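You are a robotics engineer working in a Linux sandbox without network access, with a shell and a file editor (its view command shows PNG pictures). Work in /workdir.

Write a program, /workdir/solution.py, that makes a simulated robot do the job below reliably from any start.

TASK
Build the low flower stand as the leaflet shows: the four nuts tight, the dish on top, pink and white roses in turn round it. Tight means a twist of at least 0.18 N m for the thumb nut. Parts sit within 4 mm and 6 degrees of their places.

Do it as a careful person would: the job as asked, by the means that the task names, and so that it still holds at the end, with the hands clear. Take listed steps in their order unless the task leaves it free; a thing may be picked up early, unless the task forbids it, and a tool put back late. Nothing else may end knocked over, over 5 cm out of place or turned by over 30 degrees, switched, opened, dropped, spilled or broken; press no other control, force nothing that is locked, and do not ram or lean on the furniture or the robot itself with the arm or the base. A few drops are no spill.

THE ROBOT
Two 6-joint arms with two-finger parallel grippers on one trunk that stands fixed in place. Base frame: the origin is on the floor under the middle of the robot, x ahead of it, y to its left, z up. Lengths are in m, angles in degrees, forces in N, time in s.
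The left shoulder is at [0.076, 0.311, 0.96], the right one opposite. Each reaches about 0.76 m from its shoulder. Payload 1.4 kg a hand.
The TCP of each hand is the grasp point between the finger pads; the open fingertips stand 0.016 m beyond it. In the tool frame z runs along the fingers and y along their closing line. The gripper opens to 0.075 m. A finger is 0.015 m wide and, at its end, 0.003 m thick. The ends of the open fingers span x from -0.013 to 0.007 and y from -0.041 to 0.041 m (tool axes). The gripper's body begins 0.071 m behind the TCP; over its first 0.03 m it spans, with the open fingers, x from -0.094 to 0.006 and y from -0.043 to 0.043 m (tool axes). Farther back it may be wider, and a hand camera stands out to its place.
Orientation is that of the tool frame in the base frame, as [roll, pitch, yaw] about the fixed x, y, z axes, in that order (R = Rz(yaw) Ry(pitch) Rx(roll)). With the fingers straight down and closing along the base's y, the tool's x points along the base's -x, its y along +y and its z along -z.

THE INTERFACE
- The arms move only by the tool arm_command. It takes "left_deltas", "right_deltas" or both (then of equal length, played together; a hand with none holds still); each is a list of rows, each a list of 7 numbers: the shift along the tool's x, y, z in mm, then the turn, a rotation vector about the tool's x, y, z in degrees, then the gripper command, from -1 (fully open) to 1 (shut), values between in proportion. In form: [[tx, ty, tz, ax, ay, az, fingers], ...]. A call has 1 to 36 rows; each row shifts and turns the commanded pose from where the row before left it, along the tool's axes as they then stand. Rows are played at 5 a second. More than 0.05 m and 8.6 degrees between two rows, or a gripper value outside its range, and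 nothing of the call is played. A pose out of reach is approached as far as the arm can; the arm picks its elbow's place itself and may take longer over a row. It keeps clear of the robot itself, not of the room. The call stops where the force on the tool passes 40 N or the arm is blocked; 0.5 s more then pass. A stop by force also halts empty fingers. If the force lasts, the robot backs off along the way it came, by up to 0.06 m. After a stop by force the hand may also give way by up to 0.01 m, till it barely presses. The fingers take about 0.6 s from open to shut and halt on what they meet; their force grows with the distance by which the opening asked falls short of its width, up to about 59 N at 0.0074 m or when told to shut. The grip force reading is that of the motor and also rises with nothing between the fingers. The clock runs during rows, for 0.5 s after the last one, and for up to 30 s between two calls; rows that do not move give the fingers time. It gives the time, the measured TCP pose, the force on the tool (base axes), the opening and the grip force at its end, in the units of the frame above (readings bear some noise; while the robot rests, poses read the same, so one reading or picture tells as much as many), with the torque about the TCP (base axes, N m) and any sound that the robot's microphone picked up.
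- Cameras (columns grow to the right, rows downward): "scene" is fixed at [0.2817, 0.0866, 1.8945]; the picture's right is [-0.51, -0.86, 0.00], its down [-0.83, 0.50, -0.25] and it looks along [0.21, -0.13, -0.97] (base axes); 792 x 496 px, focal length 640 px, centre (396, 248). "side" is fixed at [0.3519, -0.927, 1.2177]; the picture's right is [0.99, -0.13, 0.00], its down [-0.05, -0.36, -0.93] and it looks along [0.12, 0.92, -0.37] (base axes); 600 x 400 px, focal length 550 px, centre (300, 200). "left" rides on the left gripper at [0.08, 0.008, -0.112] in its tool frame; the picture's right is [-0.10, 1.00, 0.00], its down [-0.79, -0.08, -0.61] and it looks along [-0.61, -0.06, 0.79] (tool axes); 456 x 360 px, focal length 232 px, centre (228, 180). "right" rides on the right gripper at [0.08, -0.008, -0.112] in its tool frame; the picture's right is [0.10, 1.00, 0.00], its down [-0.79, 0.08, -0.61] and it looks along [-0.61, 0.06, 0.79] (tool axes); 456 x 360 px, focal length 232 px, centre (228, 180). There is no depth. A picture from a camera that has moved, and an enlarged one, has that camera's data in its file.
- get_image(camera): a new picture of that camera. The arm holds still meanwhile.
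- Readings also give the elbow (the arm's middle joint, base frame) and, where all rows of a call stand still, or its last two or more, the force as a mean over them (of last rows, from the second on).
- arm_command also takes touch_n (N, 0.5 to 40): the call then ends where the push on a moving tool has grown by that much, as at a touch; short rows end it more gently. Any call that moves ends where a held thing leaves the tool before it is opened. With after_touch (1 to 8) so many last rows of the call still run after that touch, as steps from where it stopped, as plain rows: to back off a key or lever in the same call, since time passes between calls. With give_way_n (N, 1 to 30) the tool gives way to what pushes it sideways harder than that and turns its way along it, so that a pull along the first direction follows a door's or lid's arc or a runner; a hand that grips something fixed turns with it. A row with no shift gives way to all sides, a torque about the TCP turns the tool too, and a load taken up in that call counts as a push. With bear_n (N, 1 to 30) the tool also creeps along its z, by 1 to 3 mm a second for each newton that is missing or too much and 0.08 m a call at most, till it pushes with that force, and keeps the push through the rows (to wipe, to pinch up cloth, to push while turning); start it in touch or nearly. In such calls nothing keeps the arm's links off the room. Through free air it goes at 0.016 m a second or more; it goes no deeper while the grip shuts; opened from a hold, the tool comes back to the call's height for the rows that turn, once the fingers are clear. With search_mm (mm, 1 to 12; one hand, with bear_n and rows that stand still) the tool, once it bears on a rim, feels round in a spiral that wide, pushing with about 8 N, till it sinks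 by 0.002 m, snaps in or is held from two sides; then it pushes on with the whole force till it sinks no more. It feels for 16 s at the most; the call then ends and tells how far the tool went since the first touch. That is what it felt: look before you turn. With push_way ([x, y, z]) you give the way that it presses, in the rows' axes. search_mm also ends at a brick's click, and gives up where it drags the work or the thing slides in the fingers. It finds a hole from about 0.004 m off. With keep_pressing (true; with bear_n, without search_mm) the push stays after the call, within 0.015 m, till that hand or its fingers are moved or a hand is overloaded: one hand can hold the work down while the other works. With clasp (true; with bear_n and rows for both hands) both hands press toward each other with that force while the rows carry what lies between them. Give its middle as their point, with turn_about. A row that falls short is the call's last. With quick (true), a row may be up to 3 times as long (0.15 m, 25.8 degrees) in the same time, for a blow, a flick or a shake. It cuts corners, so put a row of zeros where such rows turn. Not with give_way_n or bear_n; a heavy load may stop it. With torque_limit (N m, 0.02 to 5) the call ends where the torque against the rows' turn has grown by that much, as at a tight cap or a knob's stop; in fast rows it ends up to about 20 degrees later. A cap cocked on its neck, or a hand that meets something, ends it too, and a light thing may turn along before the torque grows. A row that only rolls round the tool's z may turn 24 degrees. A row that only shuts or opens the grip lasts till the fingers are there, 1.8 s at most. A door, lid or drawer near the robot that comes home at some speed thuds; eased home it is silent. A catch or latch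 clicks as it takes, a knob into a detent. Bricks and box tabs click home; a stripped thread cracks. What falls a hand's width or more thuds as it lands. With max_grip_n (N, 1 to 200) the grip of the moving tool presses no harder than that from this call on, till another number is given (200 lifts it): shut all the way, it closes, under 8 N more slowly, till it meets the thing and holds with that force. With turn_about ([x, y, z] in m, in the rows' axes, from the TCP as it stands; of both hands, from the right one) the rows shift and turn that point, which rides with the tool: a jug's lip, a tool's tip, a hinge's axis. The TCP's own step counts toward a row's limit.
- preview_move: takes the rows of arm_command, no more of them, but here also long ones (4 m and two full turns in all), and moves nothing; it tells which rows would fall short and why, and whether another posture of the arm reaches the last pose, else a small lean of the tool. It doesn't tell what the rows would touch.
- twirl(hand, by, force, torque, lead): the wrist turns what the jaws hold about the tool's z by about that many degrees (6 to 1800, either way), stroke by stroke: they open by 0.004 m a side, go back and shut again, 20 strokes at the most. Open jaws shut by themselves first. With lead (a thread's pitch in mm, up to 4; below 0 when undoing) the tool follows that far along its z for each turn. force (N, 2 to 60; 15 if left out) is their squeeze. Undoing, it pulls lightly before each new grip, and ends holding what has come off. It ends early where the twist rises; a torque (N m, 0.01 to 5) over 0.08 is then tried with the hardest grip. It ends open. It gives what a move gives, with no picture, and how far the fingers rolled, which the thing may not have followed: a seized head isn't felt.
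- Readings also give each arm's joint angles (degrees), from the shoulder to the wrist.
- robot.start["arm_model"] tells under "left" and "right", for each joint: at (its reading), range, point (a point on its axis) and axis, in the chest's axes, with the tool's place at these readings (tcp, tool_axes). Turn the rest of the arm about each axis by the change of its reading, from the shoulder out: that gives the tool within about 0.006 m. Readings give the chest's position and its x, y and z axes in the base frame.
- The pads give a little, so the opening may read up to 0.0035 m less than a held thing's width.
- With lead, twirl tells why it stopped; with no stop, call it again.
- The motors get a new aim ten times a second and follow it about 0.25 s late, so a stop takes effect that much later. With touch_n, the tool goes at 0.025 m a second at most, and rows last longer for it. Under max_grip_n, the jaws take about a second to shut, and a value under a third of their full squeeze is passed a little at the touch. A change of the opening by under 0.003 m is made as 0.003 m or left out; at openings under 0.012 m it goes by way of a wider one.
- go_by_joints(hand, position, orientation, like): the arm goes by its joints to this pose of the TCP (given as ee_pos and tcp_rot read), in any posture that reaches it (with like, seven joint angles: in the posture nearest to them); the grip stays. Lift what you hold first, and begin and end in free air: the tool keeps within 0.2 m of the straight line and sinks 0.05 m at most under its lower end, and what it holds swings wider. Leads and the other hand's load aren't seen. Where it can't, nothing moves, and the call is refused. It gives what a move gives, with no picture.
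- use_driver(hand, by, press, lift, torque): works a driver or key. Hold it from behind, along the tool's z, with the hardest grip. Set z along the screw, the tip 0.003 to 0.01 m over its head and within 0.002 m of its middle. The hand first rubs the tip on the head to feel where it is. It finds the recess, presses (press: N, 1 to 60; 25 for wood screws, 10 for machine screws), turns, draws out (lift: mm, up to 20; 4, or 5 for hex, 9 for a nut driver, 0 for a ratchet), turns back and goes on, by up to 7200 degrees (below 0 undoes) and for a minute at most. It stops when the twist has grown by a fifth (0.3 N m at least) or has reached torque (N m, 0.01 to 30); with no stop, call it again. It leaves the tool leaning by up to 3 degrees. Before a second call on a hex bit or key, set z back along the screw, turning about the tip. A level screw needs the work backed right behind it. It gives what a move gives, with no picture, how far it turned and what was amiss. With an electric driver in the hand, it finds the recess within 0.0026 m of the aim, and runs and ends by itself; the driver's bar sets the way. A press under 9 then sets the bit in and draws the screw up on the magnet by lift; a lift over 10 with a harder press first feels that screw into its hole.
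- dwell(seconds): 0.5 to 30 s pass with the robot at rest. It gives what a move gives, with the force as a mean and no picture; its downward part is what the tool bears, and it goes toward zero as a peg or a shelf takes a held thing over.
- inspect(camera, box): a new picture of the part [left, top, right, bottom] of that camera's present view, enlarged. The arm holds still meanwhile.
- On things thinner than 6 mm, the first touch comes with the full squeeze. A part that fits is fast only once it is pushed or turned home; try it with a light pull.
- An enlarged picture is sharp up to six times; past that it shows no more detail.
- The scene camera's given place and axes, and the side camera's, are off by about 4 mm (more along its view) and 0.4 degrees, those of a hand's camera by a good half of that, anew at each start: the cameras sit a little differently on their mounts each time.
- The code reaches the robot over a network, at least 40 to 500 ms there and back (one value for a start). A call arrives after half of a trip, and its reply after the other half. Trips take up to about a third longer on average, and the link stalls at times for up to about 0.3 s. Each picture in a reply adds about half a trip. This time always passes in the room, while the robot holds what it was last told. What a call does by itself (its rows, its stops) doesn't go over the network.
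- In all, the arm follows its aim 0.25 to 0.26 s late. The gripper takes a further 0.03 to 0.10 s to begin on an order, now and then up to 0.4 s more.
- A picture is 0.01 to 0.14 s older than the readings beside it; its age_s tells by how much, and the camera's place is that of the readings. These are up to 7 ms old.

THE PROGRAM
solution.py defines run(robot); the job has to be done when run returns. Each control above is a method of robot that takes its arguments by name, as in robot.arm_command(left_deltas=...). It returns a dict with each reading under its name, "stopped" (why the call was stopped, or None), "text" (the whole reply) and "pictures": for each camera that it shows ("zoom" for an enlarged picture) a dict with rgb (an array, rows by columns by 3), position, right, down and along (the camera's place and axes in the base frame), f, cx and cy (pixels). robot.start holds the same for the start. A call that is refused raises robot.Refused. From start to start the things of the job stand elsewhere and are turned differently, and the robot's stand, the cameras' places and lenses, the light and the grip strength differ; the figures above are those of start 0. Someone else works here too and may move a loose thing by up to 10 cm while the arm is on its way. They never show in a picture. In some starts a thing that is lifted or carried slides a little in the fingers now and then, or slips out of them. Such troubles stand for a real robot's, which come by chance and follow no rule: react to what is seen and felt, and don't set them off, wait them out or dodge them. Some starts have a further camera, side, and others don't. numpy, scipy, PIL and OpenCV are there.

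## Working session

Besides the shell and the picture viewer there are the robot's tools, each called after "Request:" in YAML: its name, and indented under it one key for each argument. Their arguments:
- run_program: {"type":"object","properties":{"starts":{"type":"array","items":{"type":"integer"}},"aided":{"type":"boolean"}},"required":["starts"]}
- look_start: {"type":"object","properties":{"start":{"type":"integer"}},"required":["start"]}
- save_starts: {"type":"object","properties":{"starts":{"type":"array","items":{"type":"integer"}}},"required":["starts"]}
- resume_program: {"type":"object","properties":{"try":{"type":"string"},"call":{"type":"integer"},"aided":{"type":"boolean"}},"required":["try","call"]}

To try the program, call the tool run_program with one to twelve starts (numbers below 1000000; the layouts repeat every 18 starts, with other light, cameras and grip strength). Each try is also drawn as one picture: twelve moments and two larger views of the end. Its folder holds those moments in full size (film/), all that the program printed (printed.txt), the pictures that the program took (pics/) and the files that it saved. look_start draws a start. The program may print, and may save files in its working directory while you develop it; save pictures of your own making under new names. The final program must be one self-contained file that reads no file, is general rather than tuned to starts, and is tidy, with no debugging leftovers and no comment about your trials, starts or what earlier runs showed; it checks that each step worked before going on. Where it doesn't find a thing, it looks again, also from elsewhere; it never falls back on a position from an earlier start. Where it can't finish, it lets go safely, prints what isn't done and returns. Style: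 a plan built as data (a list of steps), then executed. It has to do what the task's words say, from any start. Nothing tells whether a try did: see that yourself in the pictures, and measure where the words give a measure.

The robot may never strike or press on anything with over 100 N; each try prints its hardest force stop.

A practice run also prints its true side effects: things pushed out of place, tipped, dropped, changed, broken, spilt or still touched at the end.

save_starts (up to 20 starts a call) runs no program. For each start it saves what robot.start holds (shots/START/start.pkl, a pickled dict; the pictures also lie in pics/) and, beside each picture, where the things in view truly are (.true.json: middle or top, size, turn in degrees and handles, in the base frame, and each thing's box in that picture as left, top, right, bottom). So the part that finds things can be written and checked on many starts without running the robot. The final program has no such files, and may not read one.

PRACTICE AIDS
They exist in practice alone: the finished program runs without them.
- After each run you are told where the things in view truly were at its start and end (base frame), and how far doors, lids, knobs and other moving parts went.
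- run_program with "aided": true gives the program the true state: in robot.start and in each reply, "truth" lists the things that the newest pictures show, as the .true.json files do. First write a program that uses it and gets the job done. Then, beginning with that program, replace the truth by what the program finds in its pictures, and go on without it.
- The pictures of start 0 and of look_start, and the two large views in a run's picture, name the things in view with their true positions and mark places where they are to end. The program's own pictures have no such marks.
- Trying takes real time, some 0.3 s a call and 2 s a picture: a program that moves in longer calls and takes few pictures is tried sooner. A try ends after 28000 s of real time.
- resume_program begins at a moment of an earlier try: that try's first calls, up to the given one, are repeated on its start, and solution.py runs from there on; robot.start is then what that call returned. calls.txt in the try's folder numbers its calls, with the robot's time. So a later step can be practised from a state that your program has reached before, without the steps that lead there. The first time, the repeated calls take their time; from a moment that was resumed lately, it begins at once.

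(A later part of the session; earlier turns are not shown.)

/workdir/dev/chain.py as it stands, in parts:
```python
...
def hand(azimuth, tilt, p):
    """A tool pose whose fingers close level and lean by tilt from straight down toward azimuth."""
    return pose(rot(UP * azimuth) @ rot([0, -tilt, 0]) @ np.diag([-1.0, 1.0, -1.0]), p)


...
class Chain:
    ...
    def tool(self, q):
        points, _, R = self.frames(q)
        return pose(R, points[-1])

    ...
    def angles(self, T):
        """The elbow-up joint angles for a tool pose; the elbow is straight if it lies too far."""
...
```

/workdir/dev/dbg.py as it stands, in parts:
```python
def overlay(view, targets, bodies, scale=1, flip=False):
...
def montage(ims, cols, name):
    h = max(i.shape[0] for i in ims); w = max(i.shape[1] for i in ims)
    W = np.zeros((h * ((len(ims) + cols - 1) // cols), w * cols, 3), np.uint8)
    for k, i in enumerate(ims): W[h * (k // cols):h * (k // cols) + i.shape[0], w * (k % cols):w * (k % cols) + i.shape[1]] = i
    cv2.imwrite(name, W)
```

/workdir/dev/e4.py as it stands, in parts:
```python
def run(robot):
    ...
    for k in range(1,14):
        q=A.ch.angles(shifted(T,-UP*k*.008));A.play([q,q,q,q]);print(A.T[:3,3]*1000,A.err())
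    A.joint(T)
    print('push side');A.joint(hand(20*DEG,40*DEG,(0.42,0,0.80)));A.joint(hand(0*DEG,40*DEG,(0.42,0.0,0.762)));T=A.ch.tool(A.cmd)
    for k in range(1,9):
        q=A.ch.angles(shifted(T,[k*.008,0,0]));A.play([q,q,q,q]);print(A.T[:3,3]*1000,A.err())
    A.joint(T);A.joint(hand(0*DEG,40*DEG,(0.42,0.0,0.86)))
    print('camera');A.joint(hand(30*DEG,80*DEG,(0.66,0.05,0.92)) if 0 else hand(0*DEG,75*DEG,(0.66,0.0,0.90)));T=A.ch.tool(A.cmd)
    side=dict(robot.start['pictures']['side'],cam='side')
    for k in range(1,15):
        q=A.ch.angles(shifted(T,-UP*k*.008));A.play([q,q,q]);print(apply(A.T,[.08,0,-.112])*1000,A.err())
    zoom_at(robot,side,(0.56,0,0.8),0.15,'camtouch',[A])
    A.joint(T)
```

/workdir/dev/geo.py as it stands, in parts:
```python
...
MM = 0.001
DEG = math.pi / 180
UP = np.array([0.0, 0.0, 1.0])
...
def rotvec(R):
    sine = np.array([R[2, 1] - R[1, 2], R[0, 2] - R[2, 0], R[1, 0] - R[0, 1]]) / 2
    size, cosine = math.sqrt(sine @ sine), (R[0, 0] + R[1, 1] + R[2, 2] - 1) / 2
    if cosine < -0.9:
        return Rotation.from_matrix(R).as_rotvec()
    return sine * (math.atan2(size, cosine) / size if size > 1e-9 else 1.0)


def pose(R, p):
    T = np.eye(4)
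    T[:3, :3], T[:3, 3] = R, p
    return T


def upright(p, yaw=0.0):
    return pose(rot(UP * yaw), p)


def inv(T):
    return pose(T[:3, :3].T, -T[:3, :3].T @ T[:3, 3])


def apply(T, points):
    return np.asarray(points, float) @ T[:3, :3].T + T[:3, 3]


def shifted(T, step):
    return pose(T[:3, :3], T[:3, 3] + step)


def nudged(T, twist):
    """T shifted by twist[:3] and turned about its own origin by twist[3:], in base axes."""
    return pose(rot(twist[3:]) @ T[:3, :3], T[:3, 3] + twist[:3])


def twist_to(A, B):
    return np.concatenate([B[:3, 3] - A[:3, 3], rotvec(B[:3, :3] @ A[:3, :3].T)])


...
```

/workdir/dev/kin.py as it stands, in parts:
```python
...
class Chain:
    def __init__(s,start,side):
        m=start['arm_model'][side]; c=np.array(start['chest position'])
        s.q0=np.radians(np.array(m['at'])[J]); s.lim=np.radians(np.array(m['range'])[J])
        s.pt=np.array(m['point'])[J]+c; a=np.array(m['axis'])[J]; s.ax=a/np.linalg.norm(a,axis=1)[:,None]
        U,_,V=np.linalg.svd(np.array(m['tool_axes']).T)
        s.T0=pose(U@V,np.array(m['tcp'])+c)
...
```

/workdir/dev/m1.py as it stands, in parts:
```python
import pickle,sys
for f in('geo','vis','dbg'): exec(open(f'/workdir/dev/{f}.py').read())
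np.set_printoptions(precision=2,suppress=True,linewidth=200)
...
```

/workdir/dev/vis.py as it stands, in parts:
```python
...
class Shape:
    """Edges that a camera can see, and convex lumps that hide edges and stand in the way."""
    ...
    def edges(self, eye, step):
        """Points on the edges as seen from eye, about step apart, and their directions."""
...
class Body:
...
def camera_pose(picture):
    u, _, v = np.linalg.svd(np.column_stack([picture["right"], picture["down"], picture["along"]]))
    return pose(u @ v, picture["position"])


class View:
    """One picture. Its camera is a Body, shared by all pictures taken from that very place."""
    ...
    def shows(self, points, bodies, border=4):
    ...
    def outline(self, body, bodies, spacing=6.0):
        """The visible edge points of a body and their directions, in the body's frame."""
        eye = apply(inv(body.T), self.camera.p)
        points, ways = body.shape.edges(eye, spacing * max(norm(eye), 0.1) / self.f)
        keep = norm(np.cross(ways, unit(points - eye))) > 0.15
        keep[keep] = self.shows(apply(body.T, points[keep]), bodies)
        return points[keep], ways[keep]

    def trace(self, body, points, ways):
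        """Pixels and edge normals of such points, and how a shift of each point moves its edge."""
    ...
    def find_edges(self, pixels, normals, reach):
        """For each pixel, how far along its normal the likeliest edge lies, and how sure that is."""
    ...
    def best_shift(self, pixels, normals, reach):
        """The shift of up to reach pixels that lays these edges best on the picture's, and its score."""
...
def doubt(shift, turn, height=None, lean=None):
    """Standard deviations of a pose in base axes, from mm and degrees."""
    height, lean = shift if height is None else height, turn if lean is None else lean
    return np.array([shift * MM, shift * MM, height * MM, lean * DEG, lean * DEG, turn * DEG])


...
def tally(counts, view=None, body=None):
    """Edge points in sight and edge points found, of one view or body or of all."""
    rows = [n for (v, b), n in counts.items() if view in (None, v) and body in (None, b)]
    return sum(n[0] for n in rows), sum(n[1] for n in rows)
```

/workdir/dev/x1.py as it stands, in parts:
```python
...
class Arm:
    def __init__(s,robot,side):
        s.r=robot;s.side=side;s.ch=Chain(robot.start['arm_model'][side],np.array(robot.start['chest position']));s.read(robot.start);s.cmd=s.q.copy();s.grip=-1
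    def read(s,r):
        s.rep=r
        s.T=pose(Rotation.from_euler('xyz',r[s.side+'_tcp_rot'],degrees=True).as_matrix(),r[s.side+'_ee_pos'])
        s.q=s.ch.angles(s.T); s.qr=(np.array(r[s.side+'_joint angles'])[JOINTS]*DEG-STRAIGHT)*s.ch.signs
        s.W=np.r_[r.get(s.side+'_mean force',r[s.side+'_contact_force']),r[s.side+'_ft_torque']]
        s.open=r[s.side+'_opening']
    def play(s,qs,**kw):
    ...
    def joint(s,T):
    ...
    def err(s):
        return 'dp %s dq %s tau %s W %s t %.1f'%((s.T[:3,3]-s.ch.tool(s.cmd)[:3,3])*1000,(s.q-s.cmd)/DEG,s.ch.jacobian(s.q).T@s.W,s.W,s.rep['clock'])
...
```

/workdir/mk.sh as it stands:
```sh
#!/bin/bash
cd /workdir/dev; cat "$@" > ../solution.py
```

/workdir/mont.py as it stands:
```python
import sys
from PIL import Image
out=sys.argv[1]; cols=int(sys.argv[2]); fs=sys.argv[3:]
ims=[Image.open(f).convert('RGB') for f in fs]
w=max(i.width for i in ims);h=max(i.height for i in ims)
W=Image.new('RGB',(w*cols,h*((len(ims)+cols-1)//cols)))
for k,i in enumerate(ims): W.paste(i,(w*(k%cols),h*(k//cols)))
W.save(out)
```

```bash
cd /workdir/runs/008_start0; head -n -30 printed.txt | cut -c1-170
```

```text
[-0.01 -0.02 -0.05  0.04  0.01 -0.06]
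[ 0.02  0.06 -0.07  0.03  0.04 -0.04]
[ 0.02 -0.03 -0.05  0.07  0.   -0.06]
steps
[[ 0.15  0.01 -0.36  0.34 -0.23  0.2  -0.36 -0.    0.   -0.04 -0.02 -0.02  0.04  0.25  0.07  0.36 -0.44  0.36  0.29]
 [ 0.3   0.11 -0.36  0.34 -0.23  0.3  -0.16 -0.05  0.07 -0.12  0.07  0.08 -0.01  0.38 -0.11 -0.02 -0.32  0.13  0.29]
 [ 0.45  0.31 -0.26  0.34 -0.03  0.3  -0.06  0.02  0.06 -0.07  0.04 -0.03  0.03  0.06  0.18 -0.18  0.69  0.38 -0.29]
 [ 0.6   0.51  0.04  0.34  0.07  0.3   0.14  0.03  0.    0.03 -0.1   0.01 -0.07  0.05  0.29  0.05 -0.    0.63  0.29]
 [ 0.75  0.61  0.14  0.34  0.17  0.4   0.44 -0.02 -0.03 -0.04  0.08  0.08 -0.01 -0.09  0.01  0.31 -0.22  0.21  0.52]
 [ 0.9   0.71  0.24  0.44  0.37  0.6   0.54 -0.    0.03 -0.02  0.1   0.04  0.03 -0.22 -0.01 -0.42  0.47  0.58 -0.15]
 [ 1.05  0.91  0.44  0.84  0.67  0.8   0.64 -0.01 -0.05  0.05 -0.1  -0.   -0.04  0.16 -0.05  0.41  0.04 -0.28  0.31]
 [ 1.2   1.11  0.44  1.04  0.57  0.8   0.74 -0.05 -0.04  0.07 -0.03 -0.03 -0.07  0.11 -0.64 -0.06  0.21  0.36  0.21]
 [ 1.35  1.21  0.84  1.04  1.17  1.    1.14 -0.03 -0.02  0.02 -0.01 -0.03 -0.02  0.15 -0.34  0.11 -0.03  0.33  0.13]
 [ 1.5   1.41  0.94  1.04  1.17  1.1   1.14 -0.04  0.06 -0.03  0.04  0.07 -0.06  0.07 -0.17 -0.44 -0.1  -0.34  0.36]
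 [ 1.35  1.31  0.94  1.34  1.07  1.1   1.14  0.03 -0.05  0.03 -0.    0.01 -0.06 -0.22  0.2   0.28 -0.24 -0.11  0.36]
 [ 1.2   1.21  0.94  1.24  1.27  1.1   1.04 -0.   -0.    0.06 -0.08  0.05  0.03 -0.05  0.12 -0.16 -0.38  0.12  0.36]
 [ 1.05  1.11  0.94  1.24  1.27  1.1   1.04  0.02  0.05 -0.04 -0.03 -0.07  0.05  0.18  0.16 -0.16 -0.51  0.36  0.36]
 [ 0.9   1.11  0.94  1.24  1.17  1.1   1.04 -0.03 -0.01  0.04 -0.04 -0.04 -0.    0.2  -0.4  -0.04 -0.51  0.36  0.36]
 [ 0.75  1.01  0.94  1.24  1.07  0.6   1.04  0.08  0.01 -0.02  0.04 -0.03  0.06 -0.39  0.58 -0.09  0.35  0.59  0.46]
 [ 0.6   0.81  0.94  1.14  1.07  0.7   0.84  0.01 -0.    0.06 -0.04  0.04  0.02 -0.23  0.14 -0.28  0.18  0.05  0.16]
 [ 0.45  0.71  0.94  0.54  1.07  0.5   0.84  0.01 -0.01 -0.08  0.03 -0.01 -0.02  0.23  0.18  0.57  0.05  0.28  0.16]
 [ 0.3   0.51  0.94  0.54  0.87  0.5   0.64 -0.03 -0.02 -0.02 -0.02 -0.04  0.01  0.31 -0.28  0.41 -0.22 -0.25  0.46]
 [ 0.15  0.41  0.94  0.54  0.77  0.4   0.24 -0.04 -0.05  0.03 -0.05  0.03  0.03  0.14 -0.23  0.31 -0.35 -0.02  0.46]
 [ 0.    0.31  0.94  0.44  0.57  0.2   0.24  0.01  0.02 -0.07  0.12 -0.02  0.04 -0.09  0.03 -0.01 -0.48  0.21  0.46]
 [-0.15  0.11  0.84  0.04  0.57  0.1   0.24 -0.01  0.01  0.11 -0.06  0.04 -0.04 -0.27 -0.15 -0.71  0.6  -0.12  0.03]
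 [-0.3  -0.09  0.74 -0.26  0.47 -0.    0.04 -0.01 -0.03  0.02 -0.03  0.05 -0.04  0.03  0.    0.19 -0.42  0.44 -0.1 ]]
dither
0 dp [-0.25  0.09 -5.03] dq [ 0.08  0.46  0.16 -0.16 -0.21  0.05] tau [-0.1  
0 dp [-0.49  0.75  0.22] dq [ 0.13 -0.05  0.07 -0.08 -0.12  0.01] tau [-0.99 
0 dp [-1.43 -0.56 -3.34] dq [ 0.02  0.17  0.07  0.41  0.02 -0.07] tau [ 0.07 
0 dp [ 0.31  0.53 -0.45] dq [ 0.01  0.17 -0.22  0.13  0.11 -0.14] tau [ 0.16 
0 dp [-0.1   0.22 -1.69] dq [ 0.03  0.24 -0.15  0.18 -0.03 -0.  ] tau [-0.05 
1 dp [-0.7  -0.39 -3.06] dq [-0.    0.14  0.29 -0.14  0.03 -0.06] tau [-0.08 
1 dp [ 0.62 -0.18 -2.02] dq [ 0.01  0.32 -0.11 -0.04 -0.22  0.13] tau [ 0.2  
1 dp [-0.89 -0.28 -2.33] dq [-0.02  0.08  0.21  0.02  0.16 -0.08] tau [-0.29 
1 dp [-0.19 -1.09 -1.58] dq [-0.04  0.12 -0.04  0.25 -0.14 -0.08] tau [-0.22 
1 dp [-1.    0.57 -1.79] dq [0.06 0.12 0.   0.21 0.13 0.01] tau [-0.02  0.04 
2 dp [-0.6  -0.33 -0.77] dq [-0.06 -0.04  0.11  0.08  0.24 -0.18] tau [-0.2  
2 dp [-0.62 -0.75 -2.14] dq [-0.06  0.05  0.27 -0.08  0.07 -0.02] tau [ 0.38 
2 dp [-1.5  -0.32 -1.08] dq [ 0.02 -0.1   0.2   0.22  0.11 -0.08] tau [ 0.51 
2 dp [-1.09 -0.69 -2.55] dq [-0.01  0.06  0.26  0.06 -0.01  0.05] tau [0.83 0
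2 dp [-0.75  0.33 -2.28] dq [ 0.08  0.11  0.27 -0.22 -0.06  0.1 ] tau [ 0.53 
press
[526.5 -14.4 794.5] dp [-3.5 -4.4  2.5] dq [-0.16 -1.06  1.08  0.49 -0.02 -0.27] tau [ 0.02  0.2   0.52  0.36  0.01 -0.02] W [-1.34 -0.8   0.2  -0.01  0.05  0.01] t 134.7
[528.  -13.4 788.6] dp [-2.  -3.4  4.6] dq [-0.17 -1.12  0.82  0.5   0.03 -0.33] tau [-0.13 -0.15  0.19  0.17 -0.06 -0.03] W [-0.85 -0.82  0.67 -0.01  0.    0.01] t 136.3
[529.5 -12.1 781.4] dp [-0.5 -2.1  5.4] dq [-0.13 -1.    0.54  0.35 -0.   -0.27] tau [ 0.07 -0.33 -0.08  0.03 -0.02 -0.04] W [-0.49 -0.2   0.82 -0.04 -0.01  0.02] t 137.8
[530.4 -11.3 775.7] dp [ 0.4 -1.3  7.7] dq [-0.11 -1.17  0.38  0.49 -0.02 -0.21] tau [-0.26 -0.44 -0.18 -0.02 -0.11 -0.04] W [-0.07 -0.59  0.98 -0.02  0.    0.  ] t 139.4
[532.2 -10.  775. ] dp [ 2.2 -0.  15. ] dq [-0.11 -1.98  0.33  0.72  0.01 -0.22] tau [-0.04 -1.24 -0.15  0.18 -0.05 -0.04] W [-2.06 -1.39  3.28 -0.02  0.05  0.02] t 141.0
[535.4  -7.6 774.5] dp [ 5.4  2.4 22.5] dq [-0.06 -2.66  0.22  0.49 -0.07 -0.26] tau [-0.07 -2.41 -0.34  0.26 -0.11 -0.06] W [-4.01 -2.67  6.19  0.    0.03  0.03] t 142.6
[538.8  -5.  774.1] dp [ 8.8  5.  30.1] dq [ 0.02 -3.3   0.03  0.33 -0.23 -0.22] tau [ 0.12 -3.04 -0.42  0.32 -0.12 -0.07] W [-5.3  -3.04  7.8  -0.05  0.04  0.01] t 144.1
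[543.1  -2.2 773.4] dp [13.1  7.8 37.4] dq [ 0.03 -3.87  0.   -0.4  -0.28 -0.22] tau [-0.18 -3.92 -0.83  0.15 -0.21 -0.09] W [-5.57 -3.84  9.55 -0.02  0.04  0.02] t 145.7
[555.5   5.8 772.9] dp [25.5 15.8 44.9] dq [ 0.06 -3.34 -0.79 -3.62 -0.46 -0.19] tau [-0.06 -3.27 -1.56 -0.55 -0.12 -0.02] W [-1.72 -1.18  6.48  0.   -0.02  0.  ] t 147.2
[562.5  10.5 772.1] dp [32.5 20.5 52.1] dq [ 0.06 -3.42 -1.14 -5.27 -0.44 -0.15] tau [-0.15 -3.6  -1.93 -0.79 -0.13 -0.02] W [-1.12 -1.01  6.73  0.02 -0.04  0.01] t 148.8
[568.   14.  771.5] dp [38.  24.  59.5] dq [ 0.04 -3.73 -1.32 -6.44 -0.41 -0.19] tau [-0.01 -4.19 -2.32 -0.98 -0.13 -0.05] W [-1.07 -0.73  7.68 -0.04 -0.03  0.02] t 150.4
[572.3  16.8 771.1] dp [42.3 26.8 67.1] dq [ 0.01 -4.24 -1.34 -7.28 -0.32 -0.2 ] tau [-0.   -4.59 -2.52 -1.11 -0.13 -0.01] W [-1.41 -0.88  8.31  0.01 -0.07  0.  ] t 151.9
  !! stopped in row 4 (right hand): the arm was blocked (hand on something outside); the commanded pose is now the measured one {'stops so far': 1}
[581.5  22.1 776.4] dp [0. 0. 0.] dq [0. 0. 0. 0. 0. 0.] tau [-0.08 -4.83 -2.65 -1.2  -0.18 -0.02] W [-1.5  -1.02  8.69 -0.03 -0.04 -0.03] t 154.0
  !! None {'stops so far': 1}
push side
  !! None {'stops so far': 1}
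  !! None {'stops so far': 1}
  !! None {'stops so far': 1}
[421.9  -1.5 762.5] dp [-6.1 -1.5  0.5] dq [ 0.21 -0.81  1.    0.46  0.56  0.07] tau [ 0.02 -0.05  0.42  0.26 -0.04 -0.03] W [-1.35 -1.05  0.75  0.03 -0.04  0.  ] t 159.8
  !! None {'stops so far': 1}
[431.   -0.6 763.3] dp [-5.  -0.6  1.3] dq [ 0.32 -0.67  0.61  0.7   0.08  0.38] tau [-0.09  0.03  0.52  0.35 -0.09 -0.01] W [-1.37 -1.19  0.74 -0.01  0.01 -0.06] t 161.3
  !! None {'stops so far': 1}
[439.2  -1.6 763.6] dp [-4.8 -1.6  1.6] dq [ 0.25 -0.8   0.82  0.56 -0.03  0.3 ] tau [-0.16  0.14  0.56  0.34 -0.08 -0.03] W [-1.23 -1.35  0.41  0.03 -0.01 -0.01] t 162.9
  !! None {'stops so far': 1}
[444.7  -1.8 763.2] dp [-7.3 -1.8  1.2] dq [ 0.37 -1.01  1.21  0.64  0.15  0.26] tau [-0.    0.38  0.83  0.47 -0.07 -0.01] W [-1.94 -1.33  0.11 -0.01 -0.05 -0.07] t 164.4
  !! None {'stops so far': 1}
[445.3  -2.9 757.7] dp [-14.7  -2.9  -4.3] dq [ 0.67 -0.61  1.1   2.22  0.68  0.33] tau [ 0.45  0.3   1.2   0.73  0.08 -0.01] W [-3.81 -1.67  0.9   0.05 -0.05 -0.04] t 16
  !! None {'stops so far': 1}
[446.   -1.5 757.8] dp [-22.   -1.5  -4.2] dq [ 1.14 -0.98  1.16  3.78  1.27  0.45] tau [ 1.21 -0.26  1.36  1.04  0.24 -0.04] W [-6.29 -1.64  3.02  0.   -0.01 -0.03] t 16
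  !! None {'stops so far': 1}
[446.5   2.9 757.9] dp [-29.5   2.9  -4.1] dq [ 1.71 -1.35  1.35  4.72  2.34  0.67] tau [ 1.85 -0.66  1.38  1.18  0.44 -0.01] W [-7.97 -1.37  4.26  0.03 -0.01 -0.03] t 16
  !! None {'stops so far': 1}
[446.9   2.8 758.1] dp [-37.1   2.8  -3.9] dq [ 2.1  -1.76  1.49  6.46  2.77  0.66] tau [ 2.62 -1.25  1.68  1.56  0.52 -0.01] W [-11.12  -1.81   6.43   0.02  -0.15  -0.05
  !! None {'stops so far': 1}
  !! None {'stops so far': 1}
camera
```

```bash
cd /workdir
cd runs/008_start0; python3 ../../mont.py /tmp/m1.png 4 fleft-1.png zleft-1.png zleft-0.2.png zleft0.5.png fright-1.png zright-1.png fright-0.2.png camtouch.png; python3 -c "
import pickle
for p in pickle.load(open('pics.pkl','rb')): print(p['name'],p['f'],p['cx'],p['cy'],[a['open'] for a in p['arms'].values()])"
```

```text
fleft-1 232.3 228.0 180.0 [0.075]
zleft-1 601.6 228.0 155.4 [0.075]
fleft-0.2 232.3 228.0 180.0 [0.045]
zleft-0.2 601.6 228.0 155.4 [0.045]
fleft0.5 232.3 228.0 180.0 [0.019]
zleft0.5 601.6 228.0 155.4 [0.019]
fright-1 232.3 228.0 180.0 [0.075]
zright-1 601.6 228.0 155.4 [0.075]
fright-0.2 232.3 228.0 180.0 [0.045]
zright-0.2 601.6 228.0 155.4 [0.045]
fright0.5 232.3 228.0 180.0 [0.019]
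zright0.5 601.6 228.0 155.4 [0.019]
camtouch 2747.5 80.0 90.0 [0.0]
```

View /tmp/m1.png

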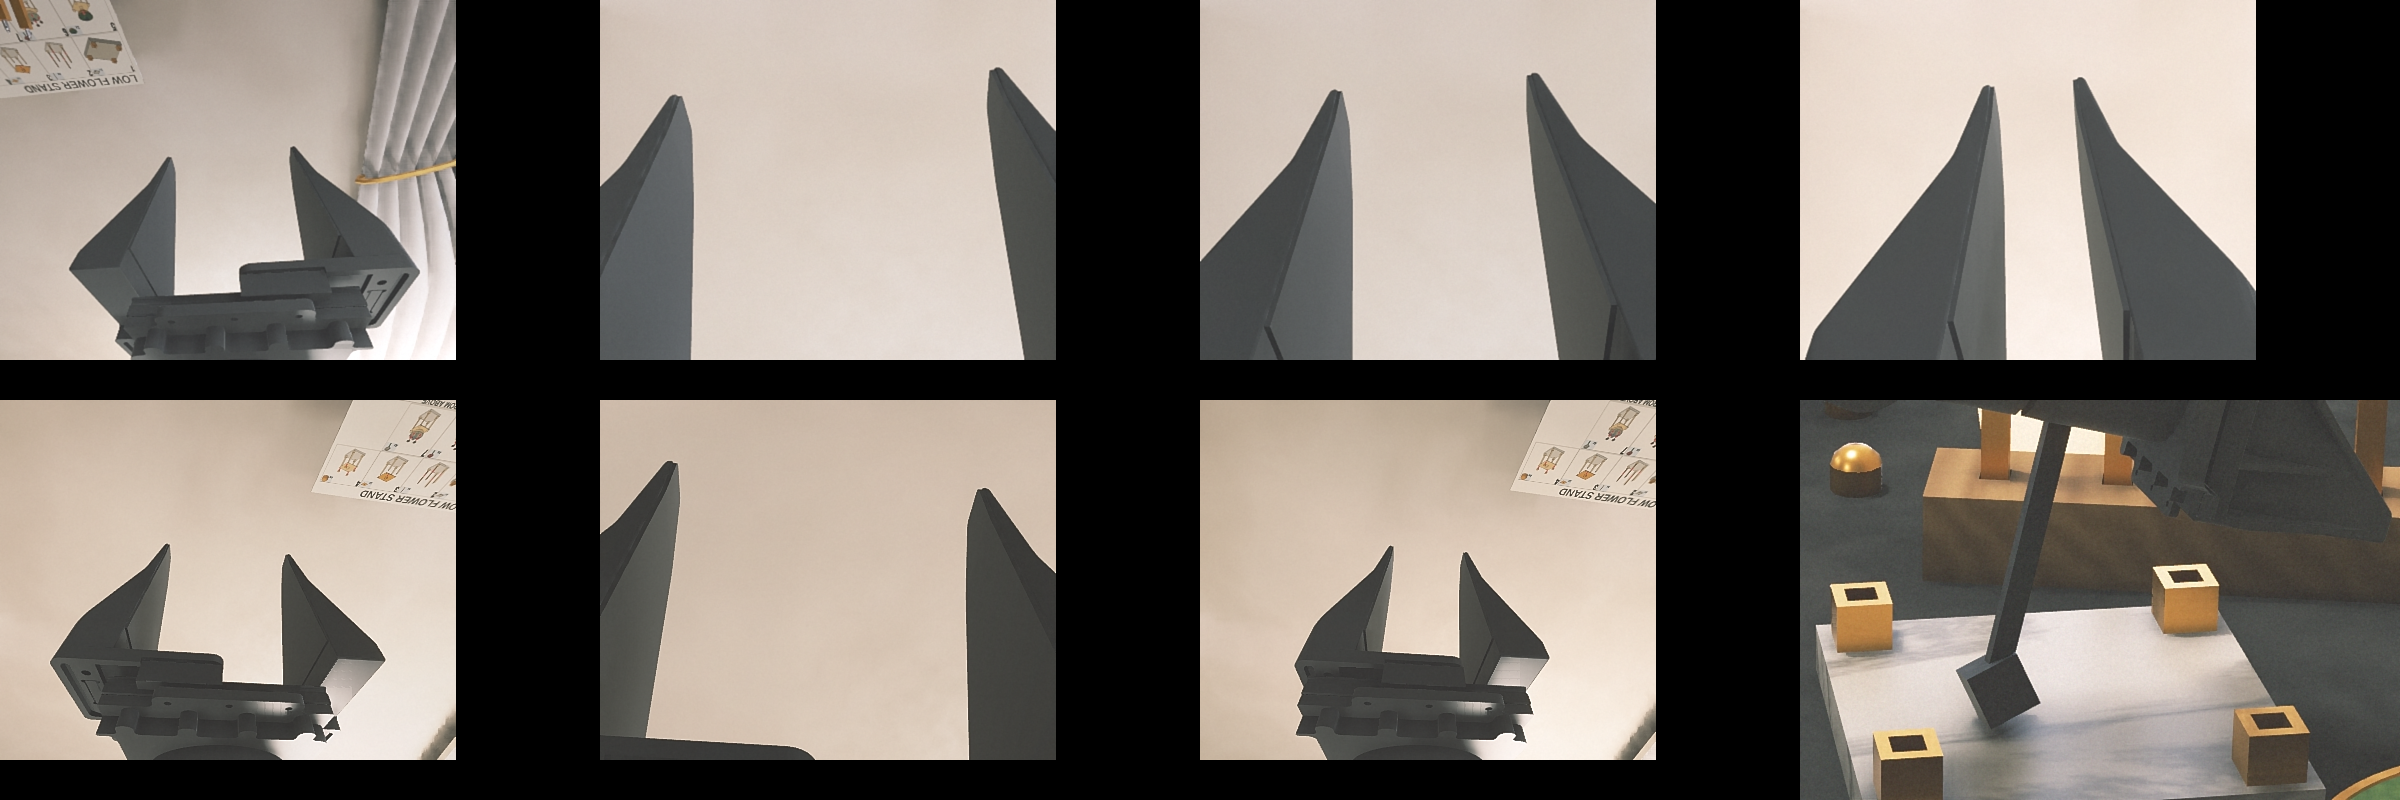

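```bash
cd /workdir/dev; export OMP_NUM_THREADS=1; cat > m4.py <<'E'
import pickle,sys
for f in('geo','vis','dbg','chain'): exec(open(f'/workdir/dev/{f}.py').read())
np.set_printoptions(precision=2,suppress=True,linewidth=200)
D=dict(ax=2.,az=16.,bx=-9.,cx=-33.,cz=-8.,t=2.5,ex=3.5,ey=7.,ez=-10.,fx=7.,fy=31.,fz=-50.,gx=6.,gz=-35.)
def shape(D,o):
    d={k:v*MM for k,v in D.items()};s=Shape()
    for sg in(1,-1):
        P=lambda x,y,z:np.array([x,sg*(o/2+y),z])
        A=P(d['ax'],0,d['az']);Bp=P(d['bx'],0,d['az']);C=P(d['cx'],0,d['cz']);Dp=P(d['ax'],d['t'],d['az']);E=P(d['ex'],d['ey'],d['ez']);F=P(d['fx'],d['fy'],d['fz'])
        s.lines+=[(A,Bp),(Bp,C),(Dp,E),(E,F),(A,Dp)]
    return s
V=[]
def mount(s,side):
    m=s['arm_model'][side];u,_,vt=np.linalg.svd(np.array(m['tool_axes']).T)
    return inv(pose(u@vt,s[side+'_ee_pos']))@camera_pose(s['pictures'][side])
S=[pickle.load(open(f'/workdir/shots/{i}/start.pkl','rb')) for i in range(18)]
M={sd:[mount(s,sd) for s in S] for sd in('left','right')}
for sd in M: print(np.mean([m[:3,3] for m in M[sd]],0)*1000,np.std([m[:3,3] for m in M[sd]],0)*1000,np.std([rotvec(m[:3,:3]@M[sd][0][:3,:3].T) for m in M[sd]],0)/DEG,[round(s['pictures'][sd]['f']) for s in S[:6]])
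cams={sd:Body(sd,None,M[sd][0].copy()) for sd in M}
for p in pickle.load(open('/workdir/runs/008_start0/pics.pkl','rb'))[:12]:
    v=View(p,cams[p['cam']]);v.o={75:.075,45:.045,19:.01875}[round(p['arms'][p['cam']]['open']*1000)];v.M=M[p['cam']][0];V.append(v)
for i in range(1,18):
    for sd in M:
        v=View(S[i]['pictures'][sd],Body(sd,None,M[sd][i].copy()));v.o=.075;v.M=M[sd][i];V.append(v)
def dims(views,reach,fixed=('az',)):
    keys=[k for k in D if k not in fixed];cs=list({v.camera:v.M for v in views}.items());N=len(keys)+6*len(cs)
    sl={c:len(keys)+6*i for i,(c,_) in enumerate(cs)}
    H=np.diag(np.r_[np.full(len(keys),1/4.),np.tile(1/doubt(2,.2)**2,len(cs))]);g=np.zeros(N)
    for c,m in cs: g[sl[c]:sl[c]+6]=twist_to(c.T,m)/doubt(2,.2)**2
    for v in views:
        b=Body('f',shape(D,v.o),np.eye(4));st=4*.14/v.f;P,W=b.shape.edges(v.camera.p,st);keep=v.shows(P,[])
        px,n,world,slope=v.trace(b,P[keep],W[keep]);off,sure=v.find_edges(px,n,reach*v.f/232);w=sure/(1+(off/(.5*reach*v.f/232))**2)**2/.5
        A=np.zeros((len(px),N))
        for j,k in enumerate(keys):
            P2,_=shape({**D,k:D[k]+1e-3},v.o).edges(v.camera.p,st)
            if len(P2)==len(P): A[:,j]=((P2-P)[keep]*slope).sum(1)/1e-3
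        i=sl[v.camera];A[:,i:i+6]=-np.hstack([slope,np.cross(world-v.camera.p,slope)])
        H+=A.T@(A*w[:,None]);g+=A.T@(w*off)
    x=np.linalg.solve(H,g)
    for j,k in enumerate(keys): D[k]+=x[j]
    for c,i in sl.items(): c.T=nudged(c.T,x[i:i+6])
for r in(5,4,4,3,3,2,2,1.5,1,1): dims(V[:12],r)
print({k:round(float(v),1) for k,v in D.items()})
good=V[:12]
for v in V[12:]:
    b=Body('f',shape(D,v.o),np.eye(4));best=None
    for dz in(-4,0,4):
        v.camera.T=v.M@upright(UP*dz*MM);px,n,_,_=v.trace(b,*v.outline(b,[],2));sh,sc=v.best_shift(px,n,12)
        v.camera.T=v.camera.T@upright((*(-sh*.13/v.f),0));c=tally(fit([v],[b],[],{v.camera:doubt(2,.1)},(2,1.5,1,1)))
        if best is None or c[1]>best[0][1]: best=(c,v.camera.T)
    v.camera.T=best[1]
    if best[0][1]>.7*best[0][0]: good.append(v)
for r in(2,1.5,1.5,1,1,1,1,1): dims(good,r)
print(len(good),{k:round(float(v),1) for k,v in D.items()})
E=np.array([twist_to(v.M,v.camera.T)/doubt(1,1) for v in good]);print(E[0],E[6],E[12:].mean(0),E[12:].std(0))
montage([overlay(v,[Body('f',shape(D,v.o),np.eye(4))],[]) for v in [V[0],V[1],V[9],V[11]]+V[12:16]],4,'/tmp/m1.png')
E
python3 m4.py
```

```text
[  79.53    7.73 -111.76] [0.41 0.37 0.13] [0.05 0.05 0.04] [232, 232, 232, 232, 232, 232]
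[  79.54   -7.97 -111.78] [0.52 0.69 0.23] [0.05 0.05 0.05] [232, 232, 232, 232, 232, 232]
{'ax': 5.0, 'az': 16.0, 'bx': -7.0, 'cx': -28.4, 'cz': -12.5, 't': 2.9, 'ex': 4.6, 'ey': 7.9, 'ez': -10.4, 'fx': 4.5, 'fy': 26.0, 'fz': -53.5, 'gx': 6.0, 'gz': -35.0}
45 {'ax': 6.2, 'az': 16.0, 'bx': -5.7, 'cx': -27.5, 'cz': -13.1, 't': 2.9, 'ex': 5.9, 'ey': 7.8, 'ez': -10.4, 'fx': 5.8, 'fy': 26.0, 'fz': -53.5, 'gx': 6.0, 'gz': -35.0}
[ 1.68 -1.6   1.54 -0.05 -0.08 -0.15] [ 1.07 -0.64 -2.8  -0.16 -0.06 -0.22] [-0.08  0.04  1.56 -0.    0.03 -0.01] [2.13 1.3  2.19 0.09 0.05 0.06]
```

View /tmp/m1.png

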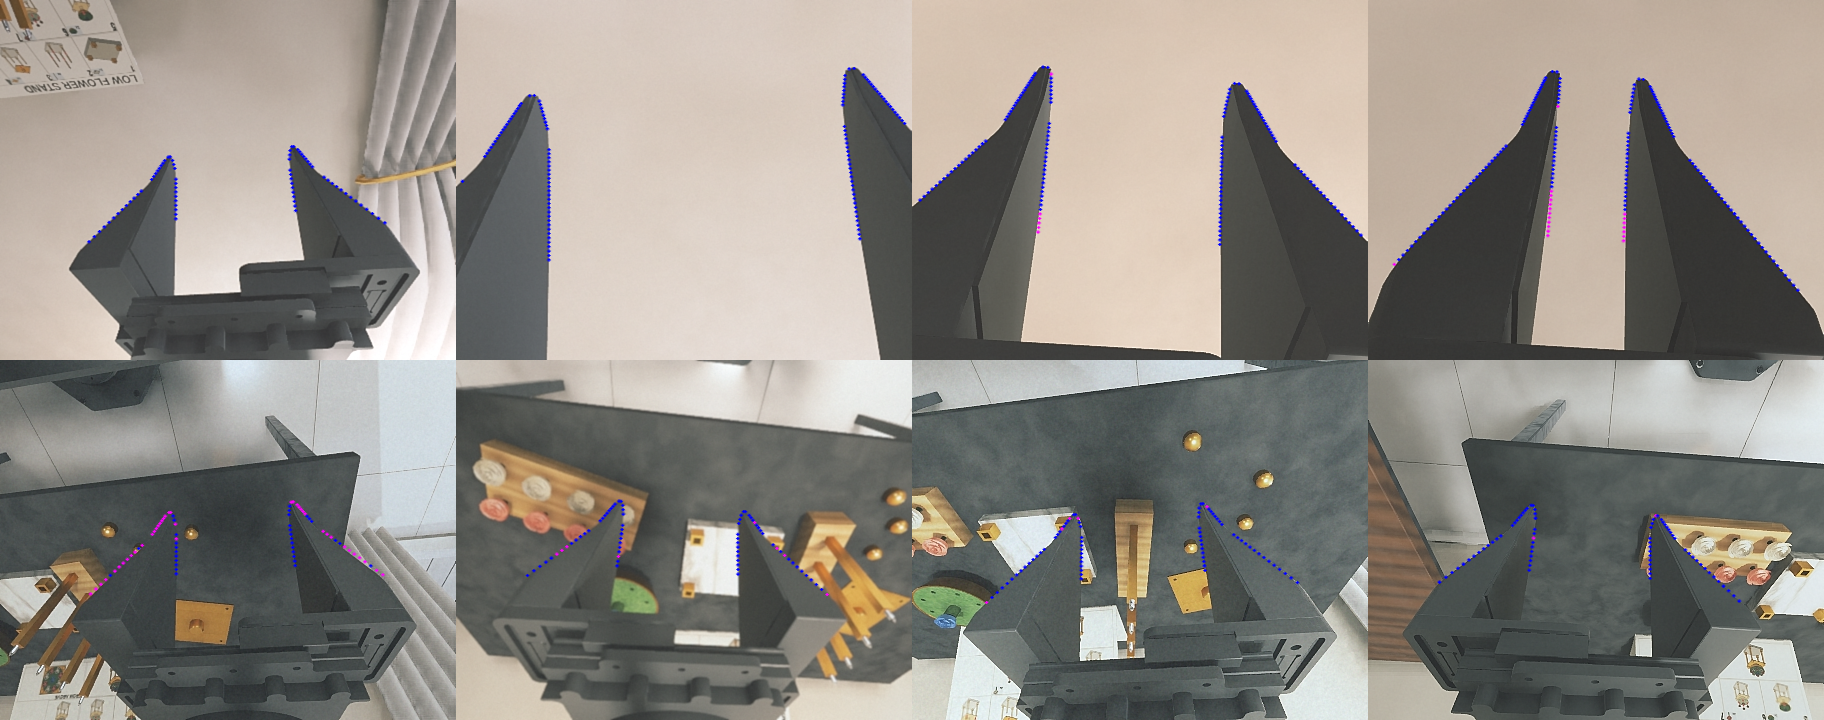

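```bash
cd /workdir
cd dev; cat > e5.py <<'E'
def run(robot):
    f=open('log.txt','w')
    def P(*a): print(*a,file=f,flush=True)
    A=Arm(robot,'left');A.grip=.5;rng=np.random.default_rng(0)
    T0=hand(0*DEG,58*DEG,(0.60,0.0,0.98));A.joint(hand(0*DEG,58*DEG,(0.45,0.3,1.05)));A.joint(T0);q0=A.cmd.copy()
    s=np.array([1,1,-1,-1,1,1]);band=np.array([.25,.8,.7,.7,.35,.5])*DEG
    for name,a,n in(('fast',1.5,1),('mid',1.5,3),('slow',1.5,8),('short',.8,2),('long',3,6)):
        E=[];D=[]
        for k in range(8):
            q=A.ch.angles(shifted(T0,rng.normal(0,1,3)*MM))
            back=q-s*(band+a*band)
            A.play([(A.cmd+back)/2,back,back]+[q+s*band-s*a*band*(1-(i+1)/n) for i in range(n)])
            E.append((A.q-q)/DEG);D.append((apply(A.T,[0,0,0])-A.ch.tool(q)[:3,3])/MM)
        P(name,'mean',np.mean(E,0),'sd',np.std(E,0),'tcp',np.mean(D,0),np.std(D,0))
    for k in range(3):
        T=A.ch.tool(q0+rng.normal(0,.5,6)*DEG)
        r=robot.go_by_joints(hand='left',position=[float(v) for v in T[:3,3]],orientation=[float(v) for v in Rotation.from_matrix(T[:3,:3]).as_euler('xyz',degrees=True)]);A.read(r);A.cmd=A.ch.angles(T);P('gbj',A.err()[:80],r['clock'])
    P(r['text'][-400:])
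    for k in range(4):
        A.play([A.cmd]);P(A.T[:3,3]*1000,A.rep['clock'])
    r=robot.dwell(seconds=10);A.read(r);P(A.T[:3,3]*1000,A.rep['clock'])
E
../mk.sh geo.py chain.py x1.py e5.py; python3 -c "
import json
for i in (16,14,6):
  print([ (x['name'][:1],x['centre'][:2]) for x in json.load(open(f'/workdir/shots/{i}/pics/000_scene.true.json'))['things'] if 'rose' in x['name'] or 'nut' in x['name']])"
```

```text
[('p', [0.495, -0.113]), ('w', [0.438, -0.092]), ('p', [0.474, -0.169]), ('w', [0.417, -0.148]), ('p', [0.453, -0.225]), ('w', [0.397, -0.204]), ('p', [0.432, -0.281]), ('w', [0.376, -0.26]), ('t', [0.394, 0.371]), ('t', [0.458, 0.405])]
[('p', [0.528, -0.166]), ('w', [0.494, -0.215]), ('p', [0.577, -0.2]), ('w', [0.543, -0.25]), ('p', [0.627, -0.234]), ('w', [0.593, -0.284]), ('p', [0.676, -0.268]), ('w', [0.642, -0.318]), ('t', [0.32, 0.114]), ('t', [0.252, 0.178])]
[('p', [0.443, -0.151]), ('w', [0.385, -0.168]), ('p', [0.459, -0.209]), ('w', [0.401, -0.225]), ('p', [0.475, -0.267]), ('w', [0.418, -0.283]), ('p', [0.492, -0.324]), ('w', [0.434, -0.341]), ('t', [0.426, 0.308]), ('t', [0.532, 0.375])]
```

Request:
run_program:
  starts: [4]

```text
start 4: the program ran to its end; ended at 101 s after 50 calls; force stops 0; side effects: none; picture: runs/009_start4/film.png
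truly, at the start (base frame, m): gilt post middle [0.639, 0.169, 0.84], turned -80.0 degrees; gilt post middle [0.586, 0.16, 0.84], turned -80.0 degrees; gilt post middle [0.533, 0.15, 0.84], turned -80.0 degrees; gilt post middle [0.48, 0.141, 0.84], turned -80.0 degrees; gilt top plate middle [0.669, 0.364, 0.751], turned -94.0 degrees; flower dish middle [0.642, -0.183, 0.792], turned -94.0 degrees; pink silk rose middle [0.491, -0.137, 0.776], turned -99.0 degrees; white silk rose middle [0.432, -0.127, 0.776], turned -99.0 degrees; pink silk rose middle [0.481, -0.196, 0.776], turned -99.0 degrees; white silk rose middle [0.422, -0.186, 0.776], turned -99.0 degrees; pink silk rose middle [0.471, -0.255, 0.776], turned -99.0 degrees; white silk rose middle [0.412, -0.245, 0.776], turned -99.0 degrees; pink silk rose middle [0.462, -0.314, 0.776], turned -99.0 degrees; white silk rose middle [0.402, -0.305, 0.776], turned -99.0 degrees; thumb nut middle [0.447, 0.241, 0.751], turned -101.0 degrees; thumb nut middle [0.402, 0.308, 0.751], turned -81.0 degrees
truly, at the end (base frame, m): gilt post middle [0.639, 0.169, 0.84], turned -80.0 degrees; gilt post middle [0.586, 0.16, 0.84], turned -80.0 degrees; gilt post middle [0.533, 0.15, 0.84], turned -80.0 degrees; gilt post middle [0.48, 0.141, 0.84], turned -80.0 degrees; gilt top plate middle [0.669, 0.364, 0.751], turned -94.0 degrees; flower dish middle [0.642, -0.183, 0.792], turned -94.0 degrees; pink silk rose middle [0.491, -0.137, 0.776], turned -99.0 degrees; white silk rose middle [0.432, -0.127, 0.776], turned -99.0 degrees; pink silk rose middle [0.481, -0.196, 0.776], turned -99.0 degrees; white silk rose middle [0.422, -0.186, 0.776], turned -99.0 degrees; pink silk rose middle [0.471, -0.255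, 0.776], turned -99.0 degrees; white silk rose middle [0.412, -0.245, 0.776], turned -99.0 degrees; pink silk rose middle [0.462, -0.314, 0.776], turned -99.0 degrees; white silk rose middle [0.402, -0.305, 0.776], turned -99.0 degrees; thumb nut middle [0.447, 0.241, 0.751], turned -101.0 degrees; thumb nut middle [0.402, 0.308, 0.751], turned -81.0 degrees
```

```bash
cd /workdir/runs/009*; cat log.txt
```

```text
fast mean [-0.05 -0.17 -0.14 -0.08 -0.08  0.18] sd [0.08 0.13 0.47 0.45 0.11 0.15] tcp [ 0.14 -0.88  2.89] [0.33 0.87 1.08]
mid mean [ 0.02 -0.07 -0.29 -0.13 -0.06  0.24] sd [0.06 0.11 0.26 0.24 0.11 0.11] tcp [ 1.03 -0.49  3.18] [0.86 0.78 2.44]
slow mean [-0.08 -0.13 -0.1   0.23  0.03 -0.13] sd [0.09 0.15 0.22 0.32 0.23 0.25] tcp [-0.73 -0.49  1.44] [0.87 0.67 0.98]
short mean [-0.16 -0.13 -0.24  0.6   0.19 -0.4 ] sd [0.07 0.23 0.24 0.12 0.13 0.09] tcp [-1.61 -0.58  1.52] [0.67 0.65 2.29]
long mean [-0.22 -0.22 -0.01  0.58 -0.05 -0.15] sd [0.05 0.23 0.35 0.2  0.17 0.13] tcp [-2.62 -1.24  0.77] [0.83 0.46 0.57]
gbj dp [-2.86 -2.41  7.37] dq [-0.31 -0.71 -0.25  0.61 -0.17  0.25] tau [ 0.2  -0.3  85.8
gbj dp [1.36 4.9  3.09] dq [ 0.41 -0.44  0.15  0.2   0.2  -0.23] tau [ 0.08 -0.12  0 86.6
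gbj dp [-1.16 -4.42  9.05] dq [-0.27 -0.76 -0.16 -0.15 -0.45 -0.36] tau [-0.01  0.16 87.3
right_ee_pos: [0.2752, -0.4433, 0.9728]
right_tcp_rot: [-179.3, 0.0, 179.7]
right_contact_force: [0.9, -0.1, 0.3]
right_ft_torque: [0.01, -0.01, 0.0]
right_opening: 0.075
right_gripper_force: 0.0
right_joint angles: [-28.6, 5.0, 0.0, 101.1, 73.6, 90.7, -28.3]
right_elbow: [0.0979, -0.3209, 1.223]
chest position: [0.0001, 0.0001, 0.96]
chest axes: [[1.0, 0.0, 0.0], [0.0, 1.0, 0.0], [0.0, 0.0, 1.0]]
[599.3   0.5 981.2] 88.1
[599.3   0.6 981.1] 88.9
[599.3   0.6 981.1] 89.7
[599.4   0.7 981. ] 90.5
[599.6   1.3 980.2] 101.0
```

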